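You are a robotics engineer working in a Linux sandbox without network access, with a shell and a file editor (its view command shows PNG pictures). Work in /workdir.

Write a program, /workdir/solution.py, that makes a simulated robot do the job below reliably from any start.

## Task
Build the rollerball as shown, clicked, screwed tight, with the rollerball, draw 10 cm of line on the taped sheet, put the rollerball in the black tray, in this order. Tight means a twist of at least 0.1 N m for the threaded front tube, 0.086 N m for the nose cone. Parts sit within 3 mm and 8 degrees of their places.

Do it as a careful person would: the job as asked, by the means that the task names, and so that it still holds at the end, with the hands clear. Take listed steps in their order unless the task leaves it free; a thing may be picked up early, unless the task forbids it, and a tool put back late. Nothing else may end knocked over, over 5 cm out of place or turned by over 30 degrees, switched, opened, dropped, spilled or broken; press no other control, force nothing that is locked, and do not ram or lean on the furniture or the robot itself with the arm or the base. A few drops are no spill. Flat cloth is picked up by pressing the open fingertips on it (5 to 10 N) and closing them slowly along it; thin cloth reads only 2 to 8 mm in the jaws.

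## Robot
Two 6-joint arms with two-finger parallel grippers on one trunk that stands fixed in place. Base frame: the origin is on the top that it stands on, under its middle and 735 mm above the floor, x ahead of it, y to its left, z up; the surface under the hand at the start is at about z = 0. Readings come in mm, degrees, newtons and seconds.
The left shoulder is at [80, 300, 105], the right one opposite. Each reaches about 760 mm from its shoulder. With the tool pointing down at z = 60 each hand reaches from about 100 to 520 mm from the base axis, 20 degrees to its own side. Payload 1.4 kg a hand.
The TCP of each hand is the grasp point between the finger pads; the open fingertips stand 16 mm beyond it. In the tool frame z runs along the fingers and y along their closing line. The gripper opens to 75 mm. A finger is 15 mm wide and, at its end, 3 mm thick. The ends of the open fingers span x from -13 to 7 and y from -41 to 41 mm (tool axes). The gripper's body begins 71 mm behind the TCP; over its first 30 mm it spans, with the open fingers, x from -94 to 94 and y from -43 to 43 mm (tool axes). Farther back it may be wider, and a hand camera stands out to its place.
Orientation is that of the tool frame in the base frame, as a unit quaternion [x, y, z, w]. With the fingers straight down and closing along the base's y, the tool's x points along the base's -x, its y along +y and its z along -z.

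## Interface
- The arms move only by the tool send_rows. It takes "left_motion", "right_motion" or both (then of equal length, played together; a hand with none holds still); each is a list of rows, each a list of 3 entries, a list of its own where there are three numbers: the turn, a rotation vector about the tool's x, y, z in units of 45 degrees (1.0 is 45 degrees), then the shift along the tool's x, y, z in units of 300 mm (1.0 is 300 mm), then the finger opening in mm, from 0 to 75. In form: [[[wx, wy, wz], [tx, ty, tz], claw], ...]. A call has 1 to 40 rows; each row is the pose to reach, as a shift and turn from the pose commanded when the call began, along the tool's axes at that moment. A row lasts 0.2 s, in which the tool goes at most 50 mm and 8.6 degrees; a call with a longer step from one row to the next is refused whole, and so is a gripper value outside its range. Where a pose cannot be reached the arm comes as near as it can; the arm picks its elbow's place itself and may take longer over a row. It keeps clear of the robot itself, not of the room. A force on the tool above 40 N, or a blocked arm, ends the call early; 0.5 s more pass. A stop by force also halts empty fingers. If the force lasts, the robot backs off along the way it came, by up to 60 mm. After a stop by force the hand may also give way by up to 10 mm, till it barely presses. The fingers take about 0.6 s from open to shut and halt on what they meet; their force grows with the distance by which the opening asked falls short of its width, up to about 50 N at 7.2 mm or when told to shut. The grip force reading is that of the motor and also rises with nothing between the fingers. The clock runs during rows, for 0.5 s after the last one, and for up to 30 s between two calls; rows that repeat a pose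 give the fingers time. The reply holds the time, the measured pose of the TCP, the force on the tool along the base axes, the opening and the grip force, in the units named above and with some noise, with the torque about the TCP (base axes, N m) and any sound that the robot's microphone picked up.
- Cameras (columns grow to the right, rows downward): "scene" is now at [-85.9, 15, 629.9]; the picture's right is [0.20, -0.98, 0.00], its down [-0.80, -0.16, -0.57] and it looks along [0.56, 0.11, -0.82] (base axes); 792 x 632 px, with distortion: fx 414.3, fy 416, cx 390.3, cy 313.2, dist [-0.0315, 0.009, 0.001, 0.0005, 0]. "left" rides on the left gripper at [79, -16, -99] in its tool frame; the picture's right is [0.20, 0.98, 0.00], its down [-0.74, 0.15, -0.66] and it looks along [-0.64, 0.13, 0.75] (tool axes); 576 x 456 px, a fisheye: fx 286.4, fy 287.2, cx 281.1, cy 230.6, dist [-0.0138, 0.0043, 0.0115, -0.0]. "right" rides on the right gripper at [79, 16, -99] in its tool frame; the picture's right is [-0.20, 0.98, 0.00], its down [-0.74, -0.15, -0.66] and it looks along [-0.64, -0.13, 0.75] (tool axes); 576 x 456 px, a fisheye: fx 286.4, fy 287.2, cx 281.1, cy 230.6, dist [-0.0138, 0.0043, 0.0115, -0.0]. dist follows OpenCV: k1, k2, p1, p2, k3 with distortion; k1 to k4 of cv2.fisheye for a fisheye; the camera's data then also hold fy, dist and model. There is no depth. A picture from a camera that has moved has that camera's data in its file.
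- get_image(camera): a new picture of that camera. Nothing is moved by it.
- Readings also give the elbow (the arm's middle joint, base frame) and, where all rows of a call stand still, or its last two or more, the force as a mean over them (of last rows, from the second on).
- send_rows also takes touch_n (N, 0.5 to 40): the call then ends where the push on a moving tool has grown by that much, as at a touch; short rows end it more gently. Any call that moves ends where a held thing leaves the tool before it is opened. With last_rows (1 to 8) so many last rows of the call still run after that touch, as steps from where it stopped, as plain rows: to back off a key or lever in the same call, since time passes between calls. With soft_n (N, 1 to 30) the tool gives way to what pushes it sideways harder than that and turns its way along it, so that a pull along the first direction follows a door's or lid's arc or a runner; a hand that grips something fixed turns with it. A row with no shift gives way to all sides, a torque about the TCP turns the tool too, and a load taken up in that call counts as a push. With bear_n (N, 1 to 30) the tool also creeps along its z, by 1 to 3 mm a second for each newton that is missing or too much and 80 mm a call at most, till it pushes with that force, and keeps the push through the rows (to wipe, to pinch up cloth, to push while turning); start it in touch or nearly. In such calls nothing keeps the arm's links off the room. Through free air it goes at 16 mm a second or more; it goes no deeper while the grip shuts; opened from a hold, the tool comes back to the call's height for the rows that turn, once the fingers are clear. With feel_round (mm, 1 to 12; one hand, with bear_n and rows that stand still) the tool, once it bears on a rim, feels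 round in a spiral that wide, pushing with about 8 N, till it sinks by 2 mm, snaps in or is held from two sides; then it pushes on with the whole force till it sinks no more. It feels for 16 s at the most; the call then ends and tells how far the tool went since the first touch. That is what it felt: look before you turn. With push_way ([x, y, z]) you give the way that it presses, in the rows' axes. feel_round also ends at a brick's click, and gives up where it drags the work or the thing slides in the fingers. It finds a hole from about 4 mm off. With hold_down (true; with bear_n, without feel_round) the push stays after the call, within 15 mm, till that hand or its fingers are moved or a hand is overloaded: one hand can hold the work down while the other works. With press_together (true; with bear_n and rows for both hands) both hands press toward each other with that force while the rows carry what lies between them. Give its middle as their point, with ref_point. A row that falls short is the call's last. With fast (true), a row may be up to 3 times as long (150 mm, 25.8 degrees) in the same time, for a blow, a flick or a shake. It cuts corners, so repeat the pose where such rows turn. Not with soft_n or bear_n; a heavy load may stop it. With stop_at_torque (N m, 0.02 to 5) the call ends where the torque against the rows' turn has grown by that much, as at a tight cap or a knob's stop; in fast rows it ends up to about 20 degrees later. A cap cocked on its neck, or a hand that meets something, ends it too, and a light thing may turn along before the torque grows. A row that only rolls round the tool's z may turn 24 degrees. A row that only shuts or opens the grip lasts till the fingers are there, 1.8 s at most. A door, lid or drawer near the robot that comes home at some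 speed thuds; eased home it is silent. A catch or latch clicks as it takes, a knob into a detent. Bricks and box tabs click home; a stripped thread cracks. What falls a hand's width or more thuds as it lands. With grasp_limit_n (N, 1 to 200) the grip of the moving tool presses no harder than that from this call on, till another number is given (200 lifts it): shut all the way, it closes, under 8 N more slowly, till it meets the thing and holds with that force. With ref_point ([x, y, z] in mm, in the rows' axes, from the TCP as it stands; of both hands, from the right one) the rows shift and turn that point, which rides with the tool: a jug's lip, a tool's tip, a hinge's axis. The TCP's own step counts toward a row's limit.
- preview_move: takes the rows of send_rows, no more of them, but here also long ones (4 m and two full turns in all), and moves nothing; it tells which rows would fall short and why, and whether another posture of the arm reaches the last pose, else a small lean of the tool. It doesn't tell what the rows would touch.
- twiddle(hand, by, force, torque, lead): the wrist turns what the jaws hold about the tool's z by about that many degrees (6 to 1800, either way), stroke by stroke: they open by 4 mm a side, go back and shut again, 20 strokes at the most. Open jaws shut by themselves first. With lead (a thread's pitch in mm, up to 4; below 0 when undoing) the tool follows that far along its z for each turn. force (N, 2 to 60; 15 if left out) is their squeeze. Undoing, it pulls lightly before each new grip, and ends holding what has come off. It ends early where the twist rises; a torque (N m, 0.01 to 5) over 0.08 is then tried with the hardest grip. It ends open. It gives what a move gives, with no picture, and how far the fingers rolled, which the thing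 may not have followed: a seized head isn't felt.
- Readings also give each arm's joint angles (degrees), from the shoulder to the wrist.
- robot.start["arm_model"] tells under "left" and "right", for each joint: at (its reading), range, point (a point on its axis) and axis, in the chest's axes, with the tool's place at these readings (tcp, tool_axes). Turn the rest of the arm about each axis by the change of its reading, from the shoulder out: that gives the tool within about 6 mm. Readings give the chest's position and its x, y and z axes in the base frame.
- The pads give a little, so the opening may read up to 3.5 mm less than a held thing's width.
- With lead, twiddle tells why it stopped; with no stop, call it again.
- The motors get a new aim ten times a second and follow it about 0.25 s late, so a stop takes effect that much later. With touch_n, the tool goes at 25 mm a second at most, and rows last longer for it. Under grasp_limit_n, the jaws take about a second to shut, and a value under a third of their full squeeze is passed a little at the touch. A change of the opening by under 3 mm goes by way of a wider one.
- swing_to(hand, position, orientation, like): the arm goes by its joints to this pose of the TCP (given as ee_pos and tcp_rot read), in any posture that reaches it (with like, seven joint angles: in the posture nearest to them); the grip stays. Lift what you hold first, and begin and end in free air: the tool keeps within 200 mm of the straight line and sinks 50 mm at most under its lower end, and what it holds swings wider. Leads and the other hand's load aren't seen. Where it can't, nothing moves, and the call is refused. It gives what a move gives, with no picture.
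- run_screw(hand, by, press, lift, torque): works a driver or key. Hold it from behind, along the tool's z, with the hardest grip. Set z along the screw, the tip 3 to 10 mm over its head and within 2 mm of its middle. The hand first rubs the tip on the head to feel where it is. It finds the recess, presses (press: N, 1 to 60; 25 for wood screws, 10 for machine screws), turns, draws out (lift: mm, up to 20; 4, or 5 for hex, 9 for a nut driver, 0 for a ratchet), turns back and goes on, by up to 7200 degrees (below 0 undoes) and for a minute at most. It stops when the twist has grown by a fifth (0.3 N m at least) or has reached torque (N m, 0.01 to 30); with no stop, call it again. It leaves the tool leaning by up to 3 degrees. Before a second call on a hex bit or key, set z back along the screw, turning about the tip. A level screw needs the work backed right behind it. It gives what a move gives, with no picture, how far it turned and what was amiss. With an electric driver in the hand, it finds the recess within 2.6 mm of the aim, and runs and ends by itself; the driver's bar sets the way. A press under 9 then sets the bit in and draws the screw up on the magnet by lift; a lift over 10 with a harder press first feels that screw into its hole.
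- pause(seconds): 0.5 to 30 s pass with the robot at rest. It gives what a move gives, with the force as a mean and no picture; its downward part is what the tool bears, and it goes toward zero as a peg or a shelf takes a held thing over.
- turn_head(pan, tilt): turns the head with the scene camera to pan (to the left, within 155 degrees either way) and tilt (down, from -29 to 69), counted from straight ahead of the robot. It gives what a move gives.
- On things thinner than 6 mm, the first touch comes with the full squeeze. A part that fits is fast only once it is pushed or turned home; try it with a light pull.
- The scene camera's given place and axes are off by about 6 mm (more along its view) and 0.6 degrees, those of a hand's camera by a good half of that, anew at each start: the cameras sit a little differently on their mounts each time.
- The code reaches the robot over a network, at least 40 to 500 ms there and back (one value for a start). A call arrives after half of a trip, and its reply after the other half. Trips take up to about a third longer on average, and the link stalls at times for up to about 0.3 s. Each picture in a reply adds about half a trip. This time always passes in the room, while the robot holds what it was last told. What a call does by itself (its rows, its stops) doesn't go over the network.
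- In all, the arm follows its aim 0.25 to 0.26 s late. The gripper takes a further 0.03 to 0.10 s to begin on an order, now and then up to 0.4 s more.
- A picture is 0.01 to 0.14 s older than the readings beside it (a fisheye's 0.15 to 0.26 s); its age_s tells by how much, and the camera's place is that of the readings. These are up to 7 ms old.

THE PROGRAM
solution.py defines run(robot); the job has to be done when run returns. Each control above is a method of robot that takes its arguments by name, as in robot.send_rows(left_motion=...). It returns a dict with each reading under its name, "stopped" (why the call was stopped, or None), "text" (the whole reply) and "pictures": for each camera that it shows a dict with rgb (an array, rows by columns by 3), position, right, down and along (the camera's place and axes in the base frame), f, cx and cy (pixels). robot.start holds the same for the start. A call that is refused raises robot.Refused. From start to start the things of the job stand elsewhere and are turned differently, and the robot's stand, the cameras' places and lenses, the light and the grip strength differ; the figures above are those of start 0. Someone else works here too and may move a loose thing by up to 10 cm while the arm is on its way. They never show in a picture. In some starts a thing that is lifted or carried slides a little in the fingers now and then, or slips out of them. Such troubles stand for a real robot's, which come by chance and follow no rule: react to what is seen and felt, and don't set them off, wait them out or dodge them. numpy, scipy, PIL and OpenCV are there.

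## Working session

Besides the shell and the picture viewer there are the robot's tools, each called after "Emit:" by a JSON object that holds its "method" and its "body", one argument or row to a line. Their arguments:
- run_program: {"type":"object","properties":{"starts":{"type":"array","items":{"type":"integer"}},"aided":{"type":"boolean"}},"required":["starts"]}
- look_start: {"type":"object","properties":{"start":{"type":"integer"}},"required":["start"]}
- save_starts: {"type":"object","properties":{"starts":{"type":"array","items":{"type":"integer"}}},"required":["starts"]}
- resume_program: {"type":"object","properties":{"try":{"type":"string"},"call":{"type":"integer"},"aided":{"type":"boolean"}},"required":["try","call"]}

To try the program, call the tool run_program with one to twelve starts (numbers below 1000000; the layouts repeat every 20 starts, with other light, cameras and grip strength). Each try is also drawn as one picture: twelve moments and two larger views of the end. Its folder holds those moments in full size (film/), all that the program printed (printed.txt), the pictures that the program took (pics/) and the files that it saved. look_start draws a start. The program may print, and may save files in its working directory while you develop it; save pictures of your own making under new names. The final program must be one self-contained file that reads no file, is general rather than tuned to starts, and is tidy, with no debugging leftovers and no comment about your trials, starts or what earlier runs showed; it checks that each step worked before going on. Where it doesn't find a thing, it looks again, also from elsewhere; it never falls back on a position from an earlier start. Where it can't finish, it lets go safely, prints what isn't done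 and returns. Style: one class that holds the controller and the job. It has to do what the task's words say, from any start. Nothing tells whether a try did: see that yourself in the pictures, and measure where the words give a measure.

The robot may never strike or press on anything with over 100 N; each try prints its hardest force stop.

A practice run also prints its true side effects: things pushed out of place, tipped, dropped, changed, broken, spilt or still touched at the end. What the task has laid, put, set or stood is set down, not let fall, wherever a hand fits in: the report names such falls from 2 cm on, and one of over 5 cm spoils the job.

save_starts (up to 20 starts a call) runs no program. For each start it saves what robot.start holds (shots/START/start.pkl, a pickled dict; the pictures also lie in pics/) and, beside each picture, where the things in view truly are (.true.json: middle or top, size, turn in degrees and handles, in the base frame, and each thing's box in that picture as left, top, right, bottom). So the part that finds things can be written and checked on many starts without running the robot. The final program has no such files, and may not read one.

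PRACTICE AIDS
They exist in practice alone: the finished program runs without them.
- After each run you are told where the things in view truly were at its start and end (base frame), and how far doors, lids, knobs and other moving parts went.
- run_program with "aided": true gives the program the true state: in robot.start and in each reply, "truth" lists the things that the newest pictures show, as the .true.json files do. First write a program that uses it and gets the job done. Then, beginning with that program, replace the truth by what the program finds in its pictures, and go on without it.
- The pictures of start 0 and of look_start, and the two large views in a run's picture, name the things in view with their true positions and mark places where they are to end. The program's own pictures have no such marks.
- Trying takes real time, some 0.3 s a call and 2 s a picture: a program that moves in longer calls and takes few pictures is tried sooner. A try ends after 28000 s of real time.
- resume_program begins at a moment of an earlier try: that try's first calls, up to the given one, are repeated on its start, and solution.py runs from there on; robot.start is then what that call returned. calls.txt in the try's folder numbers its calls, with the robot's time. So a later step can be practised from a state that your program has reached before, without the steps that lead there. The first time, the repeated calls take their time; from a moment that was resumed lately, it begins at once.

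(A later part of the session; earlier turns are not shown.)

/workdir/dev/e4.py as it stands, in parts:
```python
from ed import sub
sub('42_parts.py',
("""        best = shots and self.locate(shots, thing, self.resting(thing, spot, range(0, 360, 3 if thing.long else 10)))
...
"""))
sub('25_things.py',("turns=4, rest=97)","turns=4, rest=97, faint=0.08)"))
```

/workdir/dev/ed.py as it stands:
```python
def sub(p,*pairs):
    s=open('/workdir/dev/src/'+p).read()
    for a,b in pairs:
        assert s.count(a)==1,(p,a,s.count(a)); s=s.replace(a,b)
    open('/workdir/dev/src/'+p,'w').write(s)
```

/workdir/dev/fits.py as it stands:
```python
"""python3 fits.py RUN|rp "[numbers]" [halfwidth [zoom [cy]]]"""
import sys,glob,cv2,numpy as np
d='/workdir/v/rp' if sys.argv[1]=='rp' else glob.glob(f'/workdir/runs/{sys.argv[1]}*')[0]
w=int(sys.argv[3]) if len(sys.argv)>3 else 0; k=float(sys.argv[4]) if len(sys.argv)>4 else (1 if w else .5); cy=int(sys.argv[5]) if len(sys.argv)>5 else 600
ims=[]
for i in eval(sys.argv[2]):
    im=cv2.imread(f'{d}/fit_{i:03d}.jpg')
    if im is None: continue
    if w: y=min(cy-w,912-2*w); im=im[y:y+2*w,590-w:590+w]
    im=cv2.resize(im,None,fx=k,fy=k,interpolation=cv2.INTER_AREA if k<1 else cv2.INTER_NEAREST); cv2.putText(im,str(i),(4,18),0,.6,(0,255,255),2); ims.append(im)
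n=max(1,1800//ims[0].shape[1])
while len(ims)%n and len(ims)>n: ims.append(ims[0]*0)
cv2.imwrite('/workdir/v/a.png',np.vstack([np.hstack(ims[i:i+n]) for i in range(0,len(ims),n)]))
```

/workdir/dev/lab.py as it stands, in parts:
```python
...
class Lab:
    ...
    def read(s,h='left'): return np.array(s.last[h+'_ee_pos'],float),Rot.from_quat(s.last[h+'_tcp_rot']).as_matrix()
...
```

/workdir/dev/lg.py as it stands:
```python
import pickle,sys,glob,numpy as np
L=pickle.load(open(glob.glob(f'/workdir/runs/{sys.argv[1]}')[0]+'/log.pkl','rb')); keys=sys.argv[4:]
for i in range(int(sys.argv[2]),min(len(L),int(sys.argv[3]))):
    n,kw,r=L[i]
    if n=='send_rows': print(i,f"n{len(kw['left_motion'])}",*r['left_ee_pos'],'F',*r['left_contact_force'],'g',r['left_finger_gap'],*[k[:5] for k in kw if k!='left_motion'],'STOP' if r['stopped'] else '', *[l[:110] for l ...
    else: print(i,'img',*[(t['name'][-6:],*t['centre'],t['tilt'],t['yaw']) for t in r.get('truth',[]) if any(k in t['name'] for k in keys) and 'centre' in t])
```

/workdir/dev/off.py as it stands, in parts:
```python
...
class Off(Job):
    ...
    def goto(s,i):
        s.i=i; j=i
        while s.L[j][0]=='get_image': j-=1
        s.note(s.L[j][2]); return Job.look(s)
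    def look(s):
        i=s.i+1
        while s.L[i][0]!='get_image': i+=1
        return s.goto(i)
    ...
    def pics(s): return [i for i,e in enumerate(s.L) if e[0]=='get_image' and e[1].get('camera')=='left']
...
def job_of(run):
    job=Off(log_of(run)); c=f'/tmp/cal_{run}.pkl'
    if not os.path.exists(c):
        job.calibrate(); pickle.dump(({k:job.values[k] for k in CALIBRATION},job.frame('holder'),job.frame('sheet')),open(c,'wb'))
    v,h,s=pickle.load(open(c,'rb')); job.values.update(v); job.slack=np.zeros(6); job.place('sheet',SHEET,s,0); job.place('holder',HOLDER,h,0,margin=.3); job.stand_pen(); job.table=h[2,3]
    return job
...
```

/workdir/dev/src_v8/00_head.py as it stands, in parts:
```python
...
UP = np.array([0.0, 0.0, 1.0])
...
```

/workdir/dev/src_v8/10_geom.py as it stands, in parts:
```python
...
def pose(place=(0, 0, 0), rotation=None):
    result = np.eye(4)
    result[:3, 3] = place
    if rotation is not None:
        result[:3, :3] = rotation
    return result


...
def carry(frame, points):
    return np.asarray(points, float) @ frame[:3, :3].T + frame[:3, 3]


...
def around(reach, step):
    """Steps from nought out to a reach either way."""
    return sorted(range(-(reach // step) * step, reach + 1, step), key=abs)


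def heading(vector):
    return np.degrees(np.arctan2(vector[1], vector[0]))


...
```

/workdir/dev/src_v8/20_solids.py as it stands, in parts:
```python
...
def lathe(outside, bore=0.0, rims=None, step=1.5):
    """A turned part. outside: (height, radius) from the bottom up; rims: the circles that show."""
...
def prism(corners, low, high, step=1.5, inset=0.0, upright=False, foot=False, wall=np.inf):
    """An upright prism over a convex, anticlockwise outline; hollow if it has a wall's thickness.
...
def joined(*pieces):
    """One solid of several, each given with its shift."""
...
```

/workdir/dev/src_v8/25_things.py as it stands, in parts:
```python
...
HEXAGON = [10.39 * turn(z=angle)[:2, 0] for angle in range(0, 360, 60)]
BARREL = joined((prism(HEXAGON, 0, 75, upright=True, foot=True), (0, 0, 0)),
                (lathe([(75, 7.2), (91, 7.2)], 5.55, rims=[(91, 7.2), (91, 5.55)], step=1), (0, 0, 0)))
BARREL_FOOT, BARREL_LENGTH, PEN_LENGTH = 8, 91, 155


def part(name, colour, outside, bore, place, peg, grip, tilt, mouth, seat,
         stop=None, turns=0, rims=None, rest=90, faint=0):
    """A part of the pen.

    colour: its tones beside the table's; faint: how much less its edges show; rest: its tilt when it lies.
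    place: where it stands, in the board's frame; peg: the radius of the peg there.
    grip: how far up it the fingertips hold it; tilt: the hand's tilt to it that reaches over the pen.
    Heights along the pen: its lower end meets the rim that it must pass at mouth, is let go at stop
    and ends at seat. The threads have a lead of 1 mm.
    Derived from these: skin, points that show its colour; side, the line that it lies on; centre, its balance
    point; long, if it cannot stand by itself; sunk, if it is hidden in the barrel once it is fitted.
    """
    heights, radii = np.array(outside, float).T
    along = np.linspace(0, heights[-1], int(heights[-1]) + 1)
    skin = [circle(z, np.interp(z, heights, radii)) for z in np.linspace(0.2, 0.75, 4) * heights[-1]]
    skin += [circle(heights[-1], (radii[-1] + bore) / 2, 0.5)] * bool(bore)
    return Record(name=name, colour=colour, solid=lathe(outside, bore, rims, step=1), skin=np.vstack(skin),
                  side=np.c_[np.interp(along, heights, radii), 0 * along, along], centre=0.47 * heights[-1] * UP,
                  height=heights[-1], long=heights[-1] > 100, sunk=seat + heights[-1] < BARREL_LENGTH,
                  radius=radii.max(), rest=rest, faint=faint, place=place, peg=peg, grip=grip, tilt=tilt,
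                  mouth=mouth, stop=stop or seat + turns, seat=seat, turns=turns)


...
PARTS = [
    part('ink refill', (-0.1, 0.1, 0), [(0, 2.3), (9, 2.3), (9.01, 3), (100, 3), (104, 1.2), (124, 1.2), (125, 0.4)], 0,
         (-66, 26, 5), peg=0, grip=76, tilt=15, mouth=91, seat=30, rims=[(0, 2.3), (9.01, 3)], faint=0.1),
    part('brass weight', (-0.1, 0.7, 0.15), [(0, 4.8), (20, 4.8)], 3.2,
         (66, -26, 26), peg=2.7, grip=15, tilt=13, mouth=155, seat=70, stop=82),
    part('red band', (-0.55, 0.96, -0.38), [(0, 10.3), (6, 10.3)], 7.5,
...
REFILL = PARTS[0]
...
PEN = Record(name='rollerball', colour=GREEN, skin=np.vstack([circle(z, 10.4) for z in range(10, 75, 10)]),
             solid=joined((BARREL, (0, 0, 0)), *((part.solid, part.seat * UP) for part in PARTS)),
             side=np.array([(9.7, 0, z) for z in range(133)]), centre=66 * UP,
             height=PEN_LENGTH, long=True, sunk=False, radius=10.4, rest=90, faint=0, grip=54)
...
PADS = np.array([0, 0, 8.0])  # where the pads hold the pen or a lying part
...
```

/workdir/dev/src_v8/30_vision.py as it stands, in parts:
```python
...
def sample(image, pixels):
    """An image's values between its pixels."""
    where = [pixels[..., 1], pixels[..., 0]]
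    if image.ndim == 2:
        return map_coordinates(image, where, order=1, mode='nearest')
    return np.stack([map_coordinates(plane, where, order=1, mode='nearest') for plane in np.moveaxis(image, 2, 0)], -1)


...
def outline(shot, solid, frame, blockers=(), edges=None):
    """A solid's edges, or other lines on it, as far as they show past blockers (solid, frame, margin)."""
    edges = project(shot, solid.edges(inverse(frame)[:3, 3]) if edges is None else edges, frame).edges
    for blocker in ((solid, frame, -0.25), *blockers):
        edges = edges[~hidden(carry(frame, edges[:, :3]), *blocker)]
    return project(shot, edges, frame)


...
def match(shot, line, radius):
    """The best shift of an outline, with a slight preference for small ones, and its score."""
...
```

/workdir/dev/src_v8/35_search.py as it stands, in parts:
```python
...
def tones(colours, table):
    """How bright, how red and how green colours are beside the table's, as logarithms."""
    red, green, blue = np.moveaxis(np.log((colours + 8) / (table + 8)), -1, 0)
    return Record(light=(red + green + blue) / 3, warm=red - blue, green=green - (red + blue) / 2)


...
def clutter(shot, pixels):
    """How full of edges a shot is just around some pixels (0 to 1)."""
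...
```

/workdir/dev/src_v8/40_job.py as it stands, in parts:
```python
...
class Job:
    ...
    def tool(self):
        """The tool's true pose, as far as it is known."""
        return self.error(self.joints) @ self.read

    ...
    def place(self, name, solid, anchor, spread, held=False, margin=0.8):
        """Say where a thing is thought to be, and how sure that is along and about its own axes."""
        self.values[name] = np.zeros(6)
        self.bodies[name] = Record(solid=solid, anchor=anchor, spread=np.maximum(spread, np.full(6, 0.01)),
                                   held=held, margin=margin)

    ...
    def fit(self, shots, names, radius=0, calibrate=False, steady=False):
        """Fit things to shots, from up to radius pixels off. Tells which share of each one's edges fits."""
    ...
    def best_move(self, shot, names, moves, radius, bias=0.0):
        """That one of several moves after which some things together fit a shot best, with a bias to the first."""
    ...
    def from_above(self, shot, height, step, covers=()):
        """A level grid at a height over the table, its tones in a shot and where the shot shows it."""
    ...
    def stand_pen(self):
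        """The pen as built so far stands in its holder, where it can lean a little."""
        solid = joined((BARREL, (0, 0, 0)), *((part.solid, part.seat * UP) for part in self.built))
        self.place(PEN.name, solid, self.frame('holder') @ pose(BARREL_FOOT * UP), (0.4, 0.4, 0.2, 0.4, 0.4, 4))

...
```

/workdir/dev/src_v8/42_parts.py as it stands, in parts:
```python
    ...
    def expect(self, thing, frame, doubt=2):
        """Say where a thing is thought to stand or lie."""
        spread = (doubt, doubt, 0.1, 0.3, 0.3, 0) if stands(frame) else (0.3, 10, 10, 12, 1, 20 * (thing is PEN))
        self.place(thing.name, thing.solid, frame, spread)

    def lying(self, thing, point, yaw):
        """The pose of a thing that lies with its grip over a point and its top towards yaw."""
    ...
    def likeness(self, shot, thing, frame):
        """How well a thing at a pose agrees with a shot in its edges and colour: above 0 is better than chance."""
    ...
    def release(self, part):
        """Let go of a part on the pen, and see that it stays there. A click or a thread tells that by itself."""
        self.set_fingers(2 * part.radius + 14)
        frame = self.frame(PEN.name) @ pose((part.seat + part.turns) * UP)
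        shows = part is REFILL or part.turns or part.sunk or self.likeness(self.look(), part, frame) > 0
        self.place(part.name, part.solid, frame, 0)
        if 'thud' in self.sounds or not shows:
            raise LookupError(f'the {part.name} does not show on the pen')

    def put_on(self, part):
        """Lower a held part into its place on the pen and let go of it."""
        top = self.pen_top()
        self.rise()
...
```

View /workdir/v/a.png

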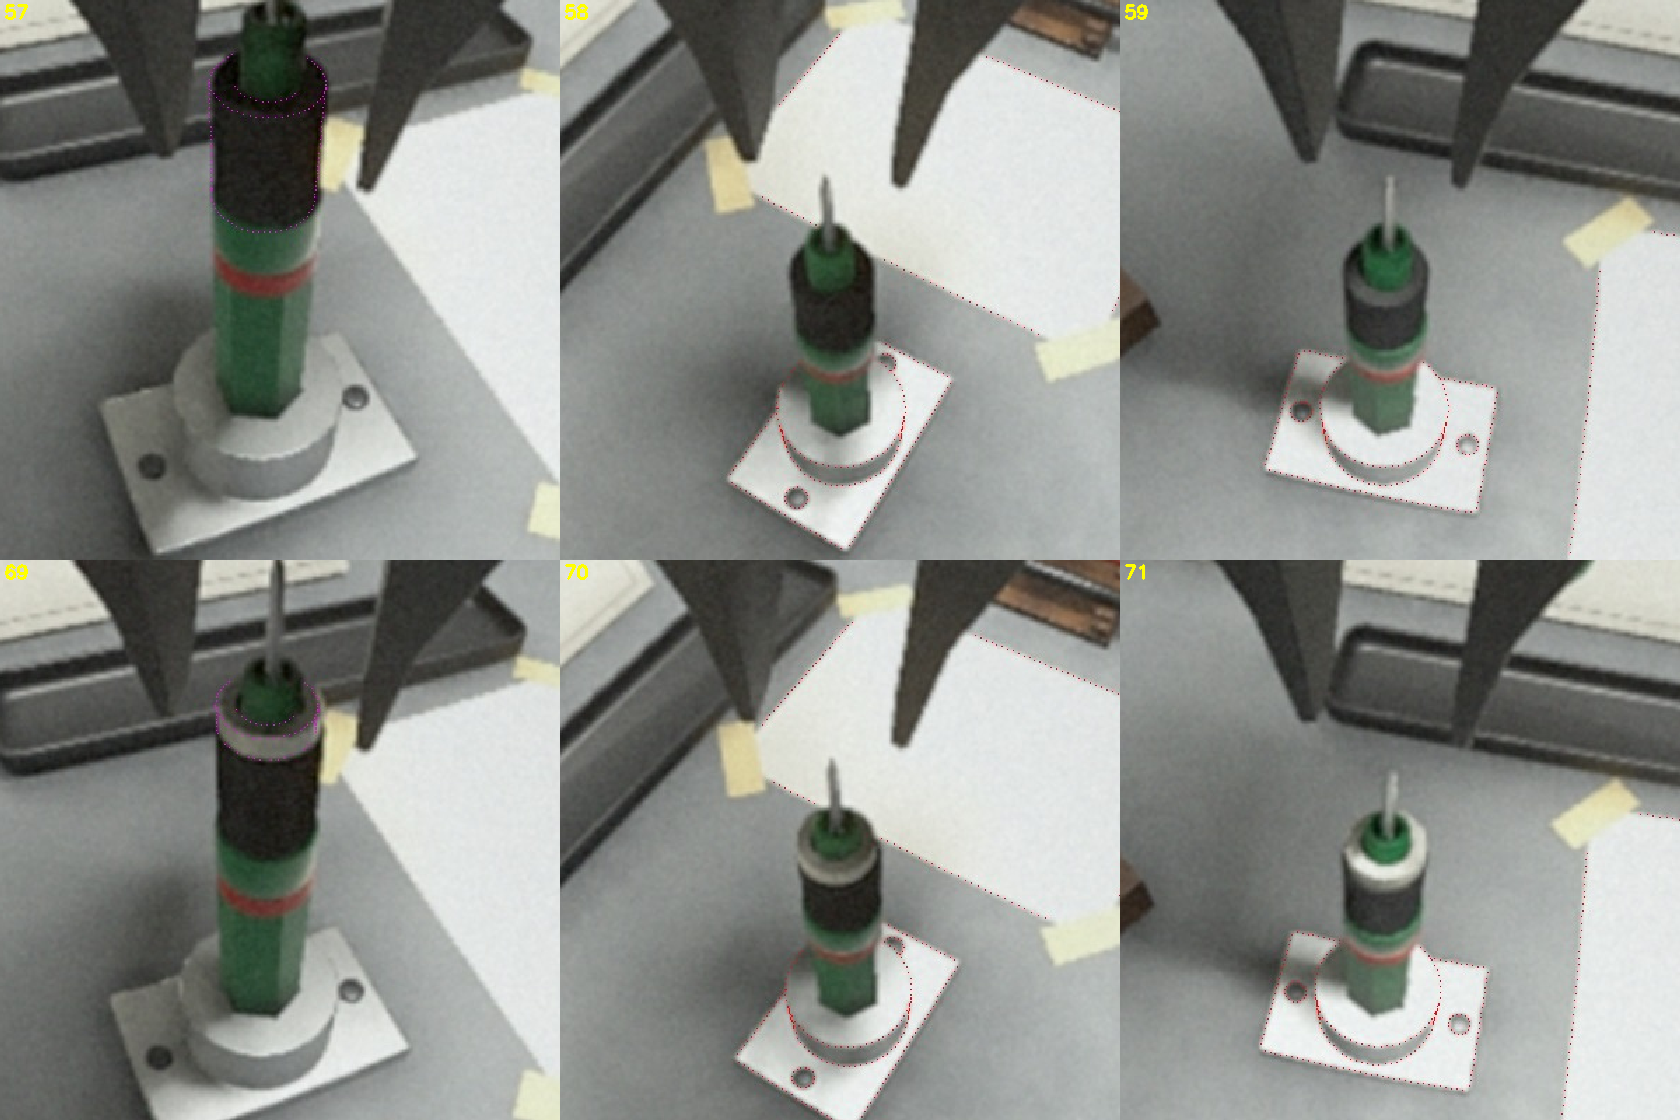

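```bash
cd /workdir/dev; cat off.py; cat t35.py | head -40; cat src/35_search.py
```

```text
"""offline access to logged runs: job_of(run) is calibrated from the log; shot_of(job,i) is the picture of call i"""
import glob,pickle,os,sys,numpy as np
exec(compile(''.join(open(f).read() for f in sorted(glob.glob('/workdir/dev/src/*.py'))),'src','exec'))
from eng import draw,sheet
np.set_printoptions(precision=2,suppress=True,linewidth=200)
def log_of(run): return pickle.load(open(glob.glob(f'/workdir/runs/{run}')[0]+'/log.pkl','rb'))
class Off(Job):
    def __init__(s,L):
        s.L=L; s.i=0; Job.__init__(s,Record(start=L[0][2],get_image=lambda camera:s.L[s.i][2]))
    def goto(s,i):
        s.i=i; j=i
        while s.L[j][0]=='get_image': j-=1
        s.note(s.L[j][2]); return Job.look(s)
    def look(s):
        i=s.i+1
        while s.L[i][0]!='get_image': i+=1
        return s.goto(i)
    def travel(s,*a): pass
    rise=travel
    def pics(s): return [i for i,e in enumerate(s.L) if e[0]=='get_image' and e[1].get('camera')=='left']
    def truth(s,name,i=None):
        for e in s.L[(i or s.i)::-1]:
            for t in e[2].get('truth',[]):
                if name in t['name']: return t
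def job_of(run):
    job=Off(log_of(run)); c=f'/tmp/cal_{run}.pkl'
    if not os.path.exists(c):
        job.calibrate(); pickle.dump(({k:job.values[k] for k in CALIBRATION},job.frame('holder'),job.frame('sheet')),open(c,'wb'))
    v,h,s=pickle.load(open(c,'rb')); job.values.update(v); job.slack=np.zeros(6); job.place('sheet',SHEET,s,0); job.place('holder',HOLDER,h,0,margin=.3); job.stand_pen(); job.table=h[2,3]
    return job
def to_mine(job):
    """takes true places to the calibrated frame"""
    B=[t for t in job.L[0][2]['truth'] if t['name']=='rollerball'] or [job.truth('rollerball',20)]; B=np.r_[B[0]['centre'][:2],0]; h=job.frame('holder'); S=job.frame('sheet')
    return pose(h[:3,3],turn(z=(heading(S[:3,0])+90)%180-90))@pose(-B)
def staged(run,built):
    """job with board, tray and pen as they were with so many parts built"""
    job=job_of(run); M=to_mine(job); P=job.pics(); b=job.truth('board',P[11]); job.built=PARTS[:built]; job.stand_pen()
    job.set_out(pose((*carry(M,b['centre'])[:2],job.table),turn(z=b['yaw']))); job.sight_board(job.goto(P[11]),20)
    t=job.truth('tray',len(job.L)-1); job.place('tray',TRAY,pose((*carry(M,t.get('top',t.get('centre')))[:2],job.table),turn(z=t['yaw'])),0)
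    return job,M
def show(job,shots,names=(),k=1.0,marks=()):
    ims=[]
    for s in shots:
        im=cv2.resize(np.uint8(255*(s.image[...,::-1]/255)**.8),None,fx=k,fy=k,interpolation=cv2.INTER_CUBIC)
        for n in names:
            for u in job.outline(s,n).pixels: im[tuple(np.int32((u[::-1]+.5)*k))]=(255,0,255)
        for m in marks: cv2.circle(im,tuple(np.int32((job.pixels(s,np.array(m,float))+.5)*k)),int(22*k),(0,255,255),1)
        ims.append(im[::-1,::-1])
    n=max(1,1800//ims[0].shape[1])
    while len(ims)%n and len(ims)>n: ims.append(ims[0]*0)
    cv2.imwrite('/workdir/v/a.png',np.vstack([np.hstack(ims[i:i+n]) for i in range(0,len(ims),n)]))
from off import *
def why(job,goal,spared=()):
    joints=job.posture(goal)
    if joints is None: return 'unreach'
    tool, axes, (foot, shoulder, elbow, _, wrist, _) = forward(job.arm, joints); camera = carry(tool, job.mount[:3, 3])
    r=dict(upper=length(np.linspace(shoulder, elbow, 30) - camera).min() - 74,foot=length(foot + 40 * UP - camera) - 84,wr=length((carry(tool, WRIST) - foot)[:2]) - 112)
    balls = hand_balls(job.opening); motor = [wrist + 54 * axes[4] + side * axes[3] for side in (-17, 17)]
    points = np.vstack([carry(goal, balls[:, :3]), carry(job.error(joints), [*motor,wrist, elbow])]); radii = np.r_[balls[:, 3], 13,13,36,76]
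    G={'table':points[:,2]-job.table,'bounds':job.to_bounds(points),**{n:b.solid.distance(carry(inverse(job.local(n)), points)) for n,b in job.bodies.items() if not b.held and n not in spared}}
    for n,g in G.items(): k=(g-radii).argmin(); r[n+f'.r{radii[k]:.0f}']=(g-radii)[k]
    return {k:round(float(v),1) for k,v in r.items() if v<4},joints.round(),elbow.round()
if __name__=='__main__':
  for run in sys.argv[1:]:
    job=job_of(run); P=job.pics(); M=to_mine(job); b=job.truth('board',P[11]); job.built=list(PARTS); job.stand_pen(); job.set_out(pose((*carry(M,b['centre'])[:2],job.table),turn(z=b['yaw'])))
    job.opening=42.8; job.gap=30; t=PEN; print(run,job.frame('holder')[:3,3],heading(job.frame('holder')[:3,0]),job.values['offsets'],job.azimuth(job.frame('holder')[:3,3]))
    for yaw in range(0,360,60):
      if abs(wrapped(bearing(job.frame(t.name))+yaw-job.azimuth(job.frame('holder')[:3,3])))<130:
       for tilt in (55,45):
        w=(yaw,tilt); g=job.grasp(t,w); h=shifted(g,(t.height-t.grip+15)*UP)
        print(round(wrapped(bearing(job.frame(t.name))+yaw)),tilt,why(job,g,[t.name]),why(job,job.lifted(h),[t.name]),job.lifted(h)[2,3].round(),h[2,3].round())
def best_rectangle(feature, shown, allowed, size, step):
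    """The rectangle, with its middle in an allowed cell, in which a feature stands out most on all sides.

    Tells by how much it stands out, its cell and its heading.
    """
    best, side = (0.0, np.zeros(2), 0.0), int(length(np.array(shown.shape)))
    planes = np.stack([feature * shown, shown], -1).astype(np.float32)
    rows, columns = (int(extent / step / 2) for extent in size[:2])
    for yaw in range(0, 180, 3):
        warp = cv2.getRotationMatrix2D((shown.shape[1] / 2, shown.shape[0] / 2), -yaw, 1)
        warp[:, 2] += (side - np.array(shown.shape[::-1])) / 2
        upright = cv2.warpAffine(planes, warp, (side, side))
        contrasts = []
        for axis, half, strip in ((0, rows, (2 * columns - 1, 5)), (1, columns, (5, 2 * rows - 1))):
            total, cover = np.moveaxis(cv2.blur(upright, strip), -1, 0)
            mean = np.where(cover > 0.3, total / np.maximum(cover, 0.3), np.nan)
            contrasts += [np.roll(mean, way * (half - 3), axis) - np.roll(mean, way * (half + 3), axis)
                          for way in (-1, 1)]
        contrasts = np.nan_to_num(contrasts, nan=0.05)
        score = (contrasts.mean(0) + contrasts.min(0)) / 2
        score *= cv2.warpAffine(allowed.astype(np.uint8), warp, (side, side))
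        if score.max() > best[0]:
            row, column = np.unravel_index(score.argmax(), score.shape)
            best = score.max(), (cv2.invertAffineTransform(warp) @ [column, row, 1])[::-1], yaw
    return best


def tones(colours, table):
    """How bright, how red and how green colours are beside the table's, as logarithms."""
    red, green, blue = np.moveaxis(np.log((colours + 8) / (table + 8)), -1, 0)
    return Record(light=(red + green + blue) / 3, warm=red - blue, green=green - (red + blue) / 2)


def strangeness(tone, thing):
    """How far tones are from a thing's colour, in usual spreads."""
    return length((np.stack([tone.light, tone.warm, tone.green], -1) - thing.colour) / (0.5, 0.3, 0.12))


def clutter(shot, pixels):
    """How full of edges a shot is just around some pixels (0 to 1)."""
    hull = cv2.convexHull(np.round(pixels).astype(np.int32) + BORDER)
    ring = np.zeros(shot.maps.shape[1:], np.uint8)
    cv2.polylines(ring, [hull], True, 1, 22)
    cv2.polylines(ring, [hull], True, 0, 8)
    cv2.fillConvexPoly(ring, hull, 0)
    return shot.maps[:, ring > 0].max(0).mean()


def patches(tone, shown, thing):
    """The masks of patches of a thing's colour that stand out from their surroundings, and of thin bright streaks."""
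    planes = np.clip(128 + np.dstack([60 * tone.light, 80 * tone.warm, 160 * tone.green]), 0, 255).astype(np.uint8)
    planes[~shown] = np.median(planes[shown], 0)
    if thing is REFILL:
        odd = cv2.morphologyEx(planes[..., 0], cv2.MORPH_TOPHAT, np.ones((5, 5))) > 12
    else:
        odd = length(cv2.GaussianBlur(planes.astype(np.float32), (0, 0), 0.8) - cv2.medianBlur(planes, 41)) > 13
        odd &= strangeness(tone, thing) < 2.2
    odd = cv2.morphologyEx((odd & shown).astype(np.uint8), cv2.MORPH_CLOSE, np.ones((3, 3)))
    count, labels, stats, _ = cv2.connectedComponentsWithStats(odd)
    return [labels == k for k in range(1, count) if stats[k, 4] > 18]
```

```bash
cd /workdir/dev; cat > t57.py <<'E'
from off import *
import re
rows=[]
for d in sorted(glob.glob('../runs/040_*')):
    run=d.split('/')[-1]; job=job_of(run); txt=open(d+'/out.txt').read(); P=job.pics()
    def last(tag): return int(re.findall(r'held +'+tag+r' c (\d+)',txt)[-1])
    nxt=lambda c: min(p for p in P if p>c)
    cs,cr,cb,cw=last('leeve'),last('ring'),last('band'),last('eight')
    def comp(part,c,nb):
        job.built=PARTS[:nb]; job.stand_pen(); job.slack=np.zeros(6); 
        far=job.goto(P[11]); job.from_above(far,0,3)
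        s=job.goto(c); job.fit([s],['sheet','holder',PEN.name],radius=8)
        frame=job.frame(PEN.name)@pose(part.seat*UP); lk=job.likeness(s,part,frame)
        line, skin = job.outline(s, part.name), job.outline(s, part.name, part.skin); shift,score=match(s,line,6)
        t=tones(np.median(sample(s.image, skin.pixels + shift), 0),job.table_colour); del job.bodies[part.name]
        return f"{lk:5.2f} e{score:.2f} c{clutter(s,line.pixels+shift):.2f} ({t.light:5.2f} {t.warm:5.2f} {t.green:5.2f})"
    print(run[-3:],'sleeve +',comp(PARTS[4],nxt(cs),4),'| -',comp(PARTS[4],last('tube'),3),'|| ring +',comp(PARTS[5],nxt(cr),5),'| -',comp(PARTS[5],nxt(cs),5),'|| band +',comp(PARTS[2],cb,2),'| -',comp(PARTS[2],cw,2),flush=True)
E
timeout 570 python3 t57.py
```

```text
820 sleeve + -0.03 e0.64 c0.39 (-1.84  0.19  0.02) | - -0.36 e0.29 c0.30 (-1.53 -0.08  0.27) || ring + -0.04 e0.56 c0.38 (-0.55  0.07  0.02) | - -0.70 e0.27 c0.42 (-1.98  0.16  0.02) || band +  0.01 e0.54 c0.35 (-1.22  0.91 -0.46) | - -0.49 e0.34 c0.28 (-0.86 -0.17  0.35)
824 sleeve +  0.10 e0.65 c0.36 (-1.58  0.00  0.02) | - -0.39 e0.19 c0.28 (-1.18 -0.01  0.27) || ring +  0.09 e0.53 c0.34 (-0.05  0.05  0.04) | - -0.71 e0.27 c0.43 (-1.82  0.02  0.08) || band +  0.19 e0.63 c0.34 (-0.89  0.98 -0.42) | - -0.47 e0.32 c0.24 (-0.80 -0.19  0.50)
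825 sleeve +  0.13 e0.66 c0.35 (-1.57 -0.01  0.02) | - -0.24 e0.17 c0.31 (-0.92  0.01  0.08) || ring +  0.14 e0.61 c0.36 (-0.13  0.09  0.06) | - -0.50 e0.41 c0.36 (-1.76 -0.07  0.12) || band +  0.11 e0.61 c0.33 (-1.03  1.09 -0.50) | - -0.51 e0.31 c0.27 (-0.72 -0.28  0.51)
826 sleeve +  0.21 e0.73 c0.31 (-1.65 -0.08 -0.03) | - -0.32 e0.19 c0.30 (-1.32 -0.10  0.17) || ring +  0.27 e0.69 c0.28 (-0.28  0.02  0.01) | - -0.56 e0.36 c0.37 (-1.86 -0.09  0.03) || band +  0.13 e0.64 c0.33 (-0.93  1.05 -0.52) | - -0.47 e0.31 c0.24 (-0.87 -0.27  0.56)
827 sleeve +  0.13 e0.71 c0.30 (-1.88  0.03  0.00) | - -0.17 e0.21 c0.28 (-1.12  0.02  0.06) || ring +  0.25 e0.69 c0.30 (-0.27  0.05  0.01) | - -0.55 e0.36 c0.36 (-1.86  0.01  0.13) || band +  0.07 e0.59 c0.33 (-1.14  1.01 -0.50) | - -0.55 e0.24 c0.24 (-0.94 -0.24  0.47)
830 sleeve +  0.19 e0.70 c0.33 (-1.56 -0.03 -0.00) | - -0.45 e0.21 c0.23 (-1.29 -0.14  0.36) || ring +  0.28 e0.69 c0.29 (-0.17 -0.00  0.00) | - -0.57 e0.38 c0.40 (-1.65 -0.11  0.06) || band +  0.17 e0.61 c0.34 (-0.97  0.96 -0.44) | - -0.52 e0.26 c0.23 (-0.74 -0.31  0.48)
832 sleeve +  0.14 e0.73 c0.29 (-1.96 -0.02 -0.01) | - -0.18 e0.24 c0.31 (-0.86 -0.03  0.02) || ring +  0.32 e0.72 c0.27 (-0.21  0.00 -0.00) | - -0.41 e0.43 c0.29 (-1.95 -0.02  0.09) || band + -0.06 e0.65 c0.35 (-1.59  1.35 -0.53) | - -0.52 e0.28 c0.25 (-0.91 -0.35  0.55)
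833 sleeve +  0.10 e0.68 c0.29 (-1.90 -0.00  0.00) | - -0.13 e0.23 c0.27 (-1.14 -0.07  0.08) || ring +  0.11 e0.64 c0.35 (-0.38 -0.01  0.01) | - -0.62 e0.31 c0.37 (-2.03 -0.01  0.05) || band +  0.06 e0.59 c0.34 (-1.08  1.01 -0.54) | - -0.55 e0.26 c0.26 (-0.99 -0.35  0.53)
836 sleeve +  0.11 e0.70 c0.34 (-1.76 -0.13  0.01) | - -0.42 e0.21 c0.30 (-1.17 -0.12  0.29) || ring +  0.16 e0.69 c0.35 (-0.40  0.01  0.03) | - -0.54 e0.38 c0.37 (-1.91 -0.10  0.17) || band +  0.01 e0.58 c0.31 (-1.18  1.14 -0.56) | - -0.49 e0.32 c0.25 (-0.91 -0.29  0.46)
837 sleeve +  0.02 e0.66 c0.37 (-1.84  0.05  0.04) | - -0.35 e0.20 c0.26 (-1.25 -0.11  0.25) || ring +  0.17 e0.67 c0.36 (-0.28  0.03  0.03) | - -0.62 e0.33 c0.40 (-1.98  0.01  0.04) || band +  0.16 e0.65 c0.38 (-0.99  0.90 -0.43) | - -0.44 e0.36 c0.25 (-0.77 -0.32  0.53)
838 sleeve +  0.08 e0.65 c0.29 (-1.88 -0.05  0.01) | - -0.23 e0.19 c0.28 (-0.89 -0.06  0.15) || ring +  0.13 e0.61 c0.36 (-0.19  0.02  0.03) | - -0.62 e0.30 c0.37 (-2.07 -0.08  0.06) || band +  0.21 e0.62 c0.32 (-0.85  1.03 -0.46) | - -0.49 e0.29 c0.23 (-0.67 -0.28  0.56)
839 sleeve +  0.14 e0.64 c0.29 (-1.65  0.00  0.04) | - -0.58 e0.25 c0.28 (-1.23 -0.29  0.50) || ring +  0.14 e0.58 c0.32 (-0.20  0.06  0.02) | - -0.52 e0.37 c0.35 (-1.77 -0.12  0.08) || band +  0.14 e0.61 c0.33 (-1.10  0.92 -0.44) | - -0.48 e0.32 c0.25 (-0.81 -0.23  0.48)
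```

```bash
cd /workdir/dev; python3 - <<'E'
from ed import sub
sub('42_parts.py',("""        frame = self.frame(PEN.name) @ pose((part.seat + part.turns) * UP)
        shows = part is REFILL or part.turns or part.sunk or self.likeness(self.look(), part, frame) > 0
        self.place(part.name, part.solid, frame, 0)
        if 'thud' in self.sounds or not shows:
            raise LookupError(f'the {part.name} does not show on the pen')
""","""        frame = self.frame(PEN.name) @ pose((part.seat + part.turns) * UP)
        self.place(part.name, part.solid, frame, 0)
        if 'thud' in self.sounds:
            raise LookupError(f'the {part.name} fell')
        if not (part is REFILL or part.turns or part.sunk):
            shot = self.look()
            if self.likeness(shot, part, frame) + match(shot, self.outline(shot, part.name), 6)[1] < 0.3:
                raise LookupError(f'the {part.name} does not show on the pen')
"""))
sub('25_things.py',("sunk=seat + heights[-1] < BARREL_LENGTH,","sunk=heights[-1] < BARREL_LENGTH and radii.max() < BARREL_BORE,"),
("BARREL_FOOT, BARREL_LENGTH, PEN_LENGTH = 8, 91, 155\n",""),
("""BARREL = joined((prism(HEXAGON, 0, 75, upright=True, foot=True), (0, 0, 0)),
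                (lathe([(75, 7.2), (91, 7.2)], 5.55, rims=[(91, 7.2), (91, 5.55)], step=1), (0, 0, 0)))
""","""BARREL_FOOT, BARREL_LENGTH, BARREL_BORE, PEN_LENGTH = 8, 91, 5.55, 155
BARREL = joined((prism(HEXAGON, 0, 75, upright=True, foot=True), (0, 0, 0)),
                (lathe([(75, 7.2), (91, 7.2)], BARREL_BORE, rims=[(91, 7.2), (91, BARREL_BORE)], step=1), (0, 0, 0)))
"""))
sub('25_things.py',("""                  height=heights[-1], long=heights[-1] > 100, sunk=heights[-1] < BARREL_LENGTH and radii.max() < BARREL_BORE,
""","""                  height=heights[-1], long=heights[-1] > 100, sunk=0 < bore < radii.max() < BARREL_BORE,
"""))
E
python3 -c "
from off import *
print([(p.name,p.sunk) for p in PARTS])"; grep -h confirm ../runs/040_start820/out.txt; python3 lg.py 040_start827 393 424 roller; ls ../runs/040_start827 | grep -v fit_; ls ../runs/040_start827/film
```

```text
[('ink refill', False), ('brass weight', np.True_), ('red band', np.False_), ('threaded front tube', np.False_), ('black grip sleeve', np.False_), ('white ring', np.False_), ('nose cone', np.False_)]
  confirm leeve c 233 2 [(262.0, 156.0, 102.0, 'S', 0.23), (262.0, 156.0, 140.0, 'S', -0.34)]
  confirm  ring c 271 2 [(263.0, 156.0, 128.0, 'S', 0.27), (264.0, 156.0, 140.0, 'S', 0.04)]
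393 img ('erball', 260.0, 5.0, 83.0, 90, 112.0)
394 n17 181.0 -30.0 144.7 F 0.8 -1.2 -0.2 g 18.5 
395 img ('erball', 195.0, -19.0, 139.0, 170, 117.0)
396 n2 182.0 -28.7 142.3 F 1.2 3.1 -1.6 g 18.5 
397 n2 181.3 -29.2 116.9 F -1.0 -0.3 -0.4 g 18.5 touch STOP
398 n2 182.3 -29.7 113.3 F -0.2 1.2 -0.1 g 18.5 touch STOP
399 n2 182.6 -29.9 113.1 F -1.0 0.4 0.0 g 18.5 touch STOP
400 n30 306.3 -29.2 107.0 F -1.6 1.5 4.3 g 17.2 bear_ push_ 
401 n3 305.5 -30.3 129.7 F 0.1 -0.6 -2.3 g 17.2 
402 n23 277.0 59.5 97.9 F -0.1 0.7 -1.7 g 17.2 
403 n11 260.6 44.7 119.7 F 0.4 -0.8 -0.2 g 17.2 
404 img ('erball', 253.0, 49.0, 107.0, 107, -89.0)
405 n5 263.3 -94.5 122.2 F 1.2 -1.4 0.9 g 17.0 
406 img ('erball', 256.0, -90.0, 107.0, 105, -89.0)
407 img ('erball', 256.0, -90.0, 107.0, 105, -89.0)
408 n23 213.9 -26.1 106.9 F 0.2 -3.8 -0.2 g 17.0 
409 n14 180.4 -54.1 140.5 F -0.9 -2.8 -1.5 g 17.0 
410 img ('erball', 196.0, -44.0, 136.0, 170, 98.0)
411 n2 181.1 -54.4 142.9 F -1.1 -1.3 -0.4 g 17.0 
412 n2 181.2 -53.4 133.8 F 0.4 2.2 -0.3 g 17.0 touch STOP
413 n2 180.7 -54.3 111.9 F -1.3 -2.3 1.4 g 17.0 touch 
414 n2 181.5 -54.4 112.1 F 0.0 -0.4 -0.8 g 17.0 touch STOP
415 n2 181.4 -55.6 112.1 F -1.5 -1.9 -0.3 g 17.0 touch STOP
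416 n30 303.9 -56.2 110.6 F -3.0 -2.1 5.6 g 17.0 bear_ push_ 
417 n2 304.8 -56.2 129.2 F 0.8 4.1 -1.7 g 17.0 
418 n23 275.1 27.5 97.8 F -0.2 1.7 -2.1 g 17.0 
419 n5 261.6 16.5 118.7 F -0.3 0.1 -1.6 g 17.0 
420 img ('erball', 254.0, 22.0, 106.0, 107, -90.0)
421 n7 340.0 104.7 199.8 F 1.1 -1.4 -1.3 g 17.0 
422 img ('erball', 333.0, 111.0, 187.0, 97, -125.0)
423 n4 339.7 -1.7 201.3 F -2.5 2.5 -3.0 g 17.0 
calls.txt
film
film.png
log.pkl
out.txt
pics
printed.txt
solution.py
00_0s.png
01_45s.png
02_82s.png
03_105s.png
04_149s.png
05_215s.png
06_299s.png
07_424s.png
08_584s.png
09_684s.png
10_801s.png
11_917s.png
```

```bash
cd /workdir/dev; timeout 60 python3 fits.py 040_start827 "[88,89,90,92,93,94]" 0 0.5
```

```text
(no output)
```

View /workdir/v/a.png

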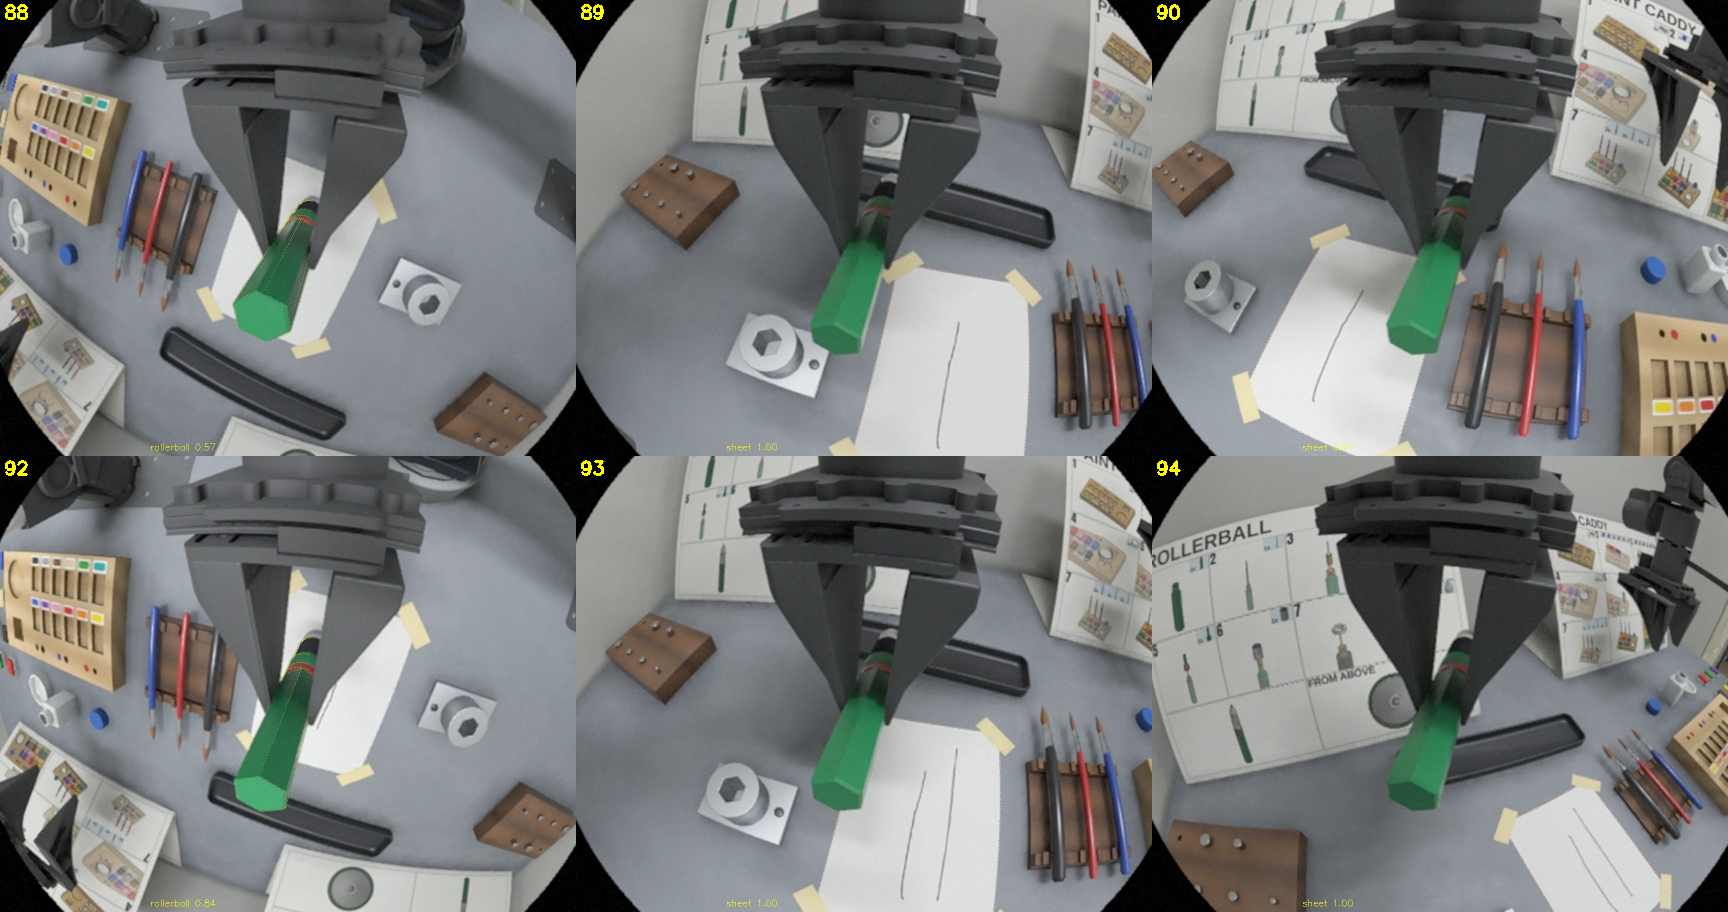

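```bash
cd /workdir/dev; python3 lg.py 040_start836 333 346 roller; timeout 60 python3 fits.py 040_start836 "[77,78,79]" 290 1 560
```

```text
333 img ('erball', 268.0, 110.0, 93.0, 0, -92.0)
334 n23 294.4 26.5 101.0 F 0.5 1.2 -0.3 g 18.2 
335 n4 298.0 7.9 90.0 F -0.8 2.4 -0.4 g 18.2 
336 n2 296.8 9.2 66.0 F -0.2 0.4 0.6 g 18.2 
337 n3 297.7 6.9 34.7 F 0.0 0.1 0.1 g 18.2 touch 
338 n2 298.0 8.2 18.7 F -1.9 1.8 -0.3 g 18.2 touch STOP
339 n2 298.6 8.7 17.6 F -0.5 1.9 -0.6 g 18.2 touch STOP
340 n2 298.5 9.1 18.2 F -0.9 1.3 -0.2 g 18.2 touch STOP
341 n3 297.9 7.8 17.8 F -0.7 0.2 0.9 g 27.4 grasp 
342 n13 304.1 9.1 25.5 F -2.5 1.1 -0.7 g 27.4 
343 img ('erball', 308.0, 14.0, 11.0, 90, 131.0)
344 n3 303.9 9.1 25.2 F -0.7 1.1 -0.7 g 34.6 grasp 
345 n7 303.3 11.5 196.3 F -2.4 0.8 -3.1 g 34.6 
```

View /workdir/v/a.png

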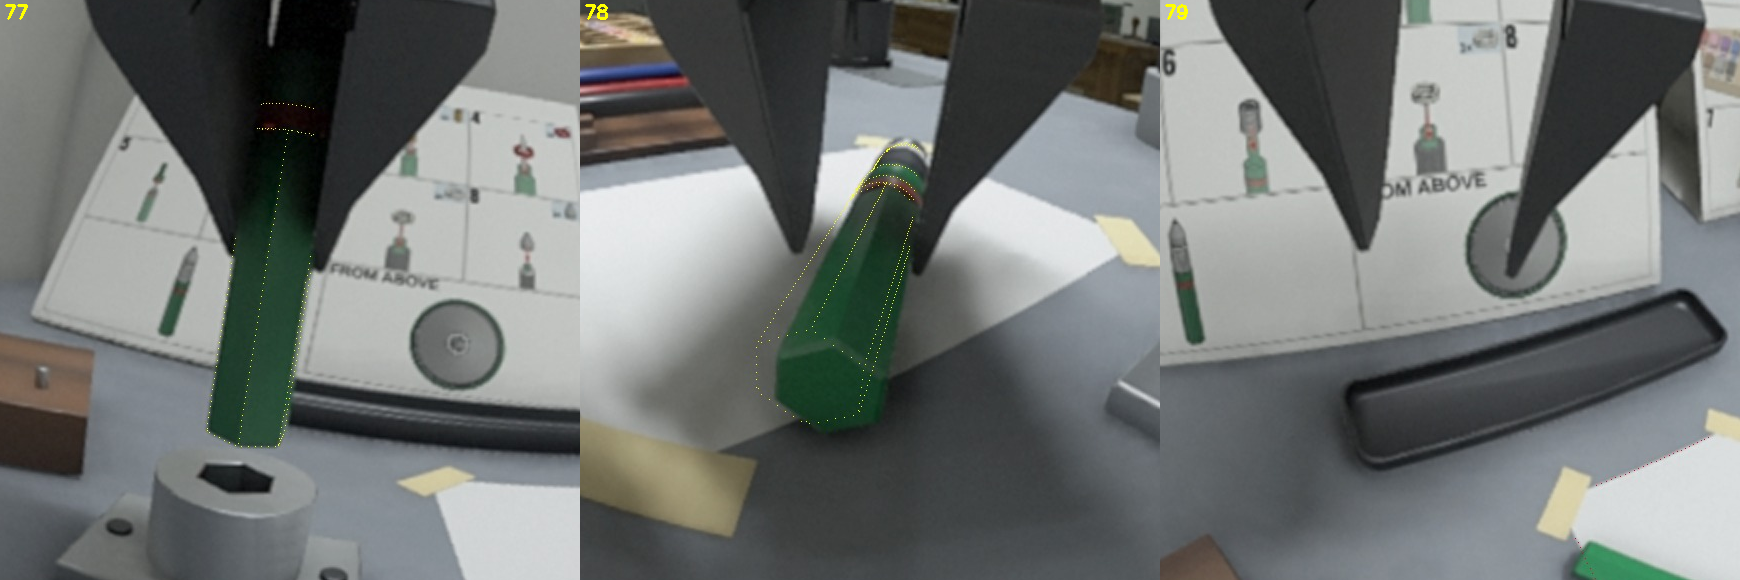

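```bash
cd /workdir/dev; cat > t58.py <<'E'
from off import *
for d in sorted(glob.glob('../runs/040_*'))+sorted(glob.glob('../runs/038_*'))[:6]:
    run=d.split('/')[-1]; job=job_of(run); L=job.L; P=job.pics()
    c=[p for p in P if L[p-1][0]=='send_rows' and 12<=len(L[p-1][1]['left_motion'])<=14 and 'grasp_limit_n' in L[p-2][1] and 25<L[p-1][2]['left_finger_gap']<29][0]
    job.built=list(PARTS); job.stand_pen(); out=[]
    for side in (0,-2,2):
      for mode in (6,14,'m'):
        job.slack=np.zeros(6); s=job.goto(c); T=job.tool(); f=job.lying(PEN,carry(T,PADS)+side*T[:3,1],heading(T[:3,1])-90); job.expect(PEN,f)
        if mode=='m':
            f=job.best_move(s,[PEN.name],[pose(k*T[:3,1]+j*f[:3,2]) for k in around(5,1) for j in around(4,2)],3)@f; job.expect(PEN,f)
        out.append(job.fit([s],[PEN.name],radius=6 if mode=='m' else mode)[PEN.name])
    print(run,np.array(out).reshape(3,3).round(2).tolist(),flush=True)
E
timeout 570 python3 t58.py
```

```text
040_start820 [[0.37, 0.34, 0.29], [0.32, 0.32, 0.29], [0.19, 0.36, 0.37]]
040_start824 [[0.59, 0.67, 0.63], [0.63, 0.58, 0.57], [0.28, 0.73, 0.63]]
040_start825 [[0.5, 0.74, 0.85], [0.77, 0.77, 0.85], [0.2, 0.5, 0.85]]
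040_start826 [[0.54, 0.59, 0.49], [0.54, 0.54, 0.51], [0.17, 0.67, 0.5]]
040_start827 [[0.36, 0.36, 0.32], [0.35, 0.35, 0.38], [0.35, 0.36, 0.39]]
040_start830 [[0.56, 0.55, 0.81], [0.53, 0.53, 0.81], [0.24, 0.32, 0.81]]
040_start832 [[0.49, 0.49, 0.47], [0.45, 0.45, 0.55], [0.39, 0.56, 0.49]]
040_start833 [[0.46, 0.46, 0.58], [0.39, 0.39, 0.58], [0.59, 0.59, 0.57]]
040_start836 [[0.32, 0.56, 0.75], [0.75, 0.77, 0.75], [0.23, 0.26, 0.75]]
040_start837 [[0.28, 0.49, 0.8], [0.77, 0.77, 0.8], [0.25, 0.43, 0.79]]
040_start838 [[0.31, 0.3, 0.35], [0.3, 0.39, 0.35], [0.34, 0.32, 0.34]]
040_start839 [[0.68, 0.75, 0.79], [0.67, 0.67, 0.67], [0.66, 0.74, 0.79]]
038_start702 [[0.61, 0.61, 0.61], [0.57, 0.57, 0.59], [0.6, 0.6, 0.61]]
038_start704 [[0.36, 0.42, 0.68], [0.38, 0.77, 0.78], [0.3, 0.33, 0.68]]
038_start706 [[0.77, 0.82, 0.83], [0.59, 0.64, 0.83], [0.8, 0.83, 0.83]]
038_start707 [[0.32, 0.3, 0.32], [0.29, 0.29, 0.3], [0.32, 0.32, 0.32]]
038_start708 [[0.32, 0.32, 0.33], [0.29, 0.29, 0.26], [0.18, 0.35, 0.33]]
038_start709 [[0.49, 0.49, 0.57], [0.31, 0.48, 0.59], [0.59, 0.59, 0.58]]
```

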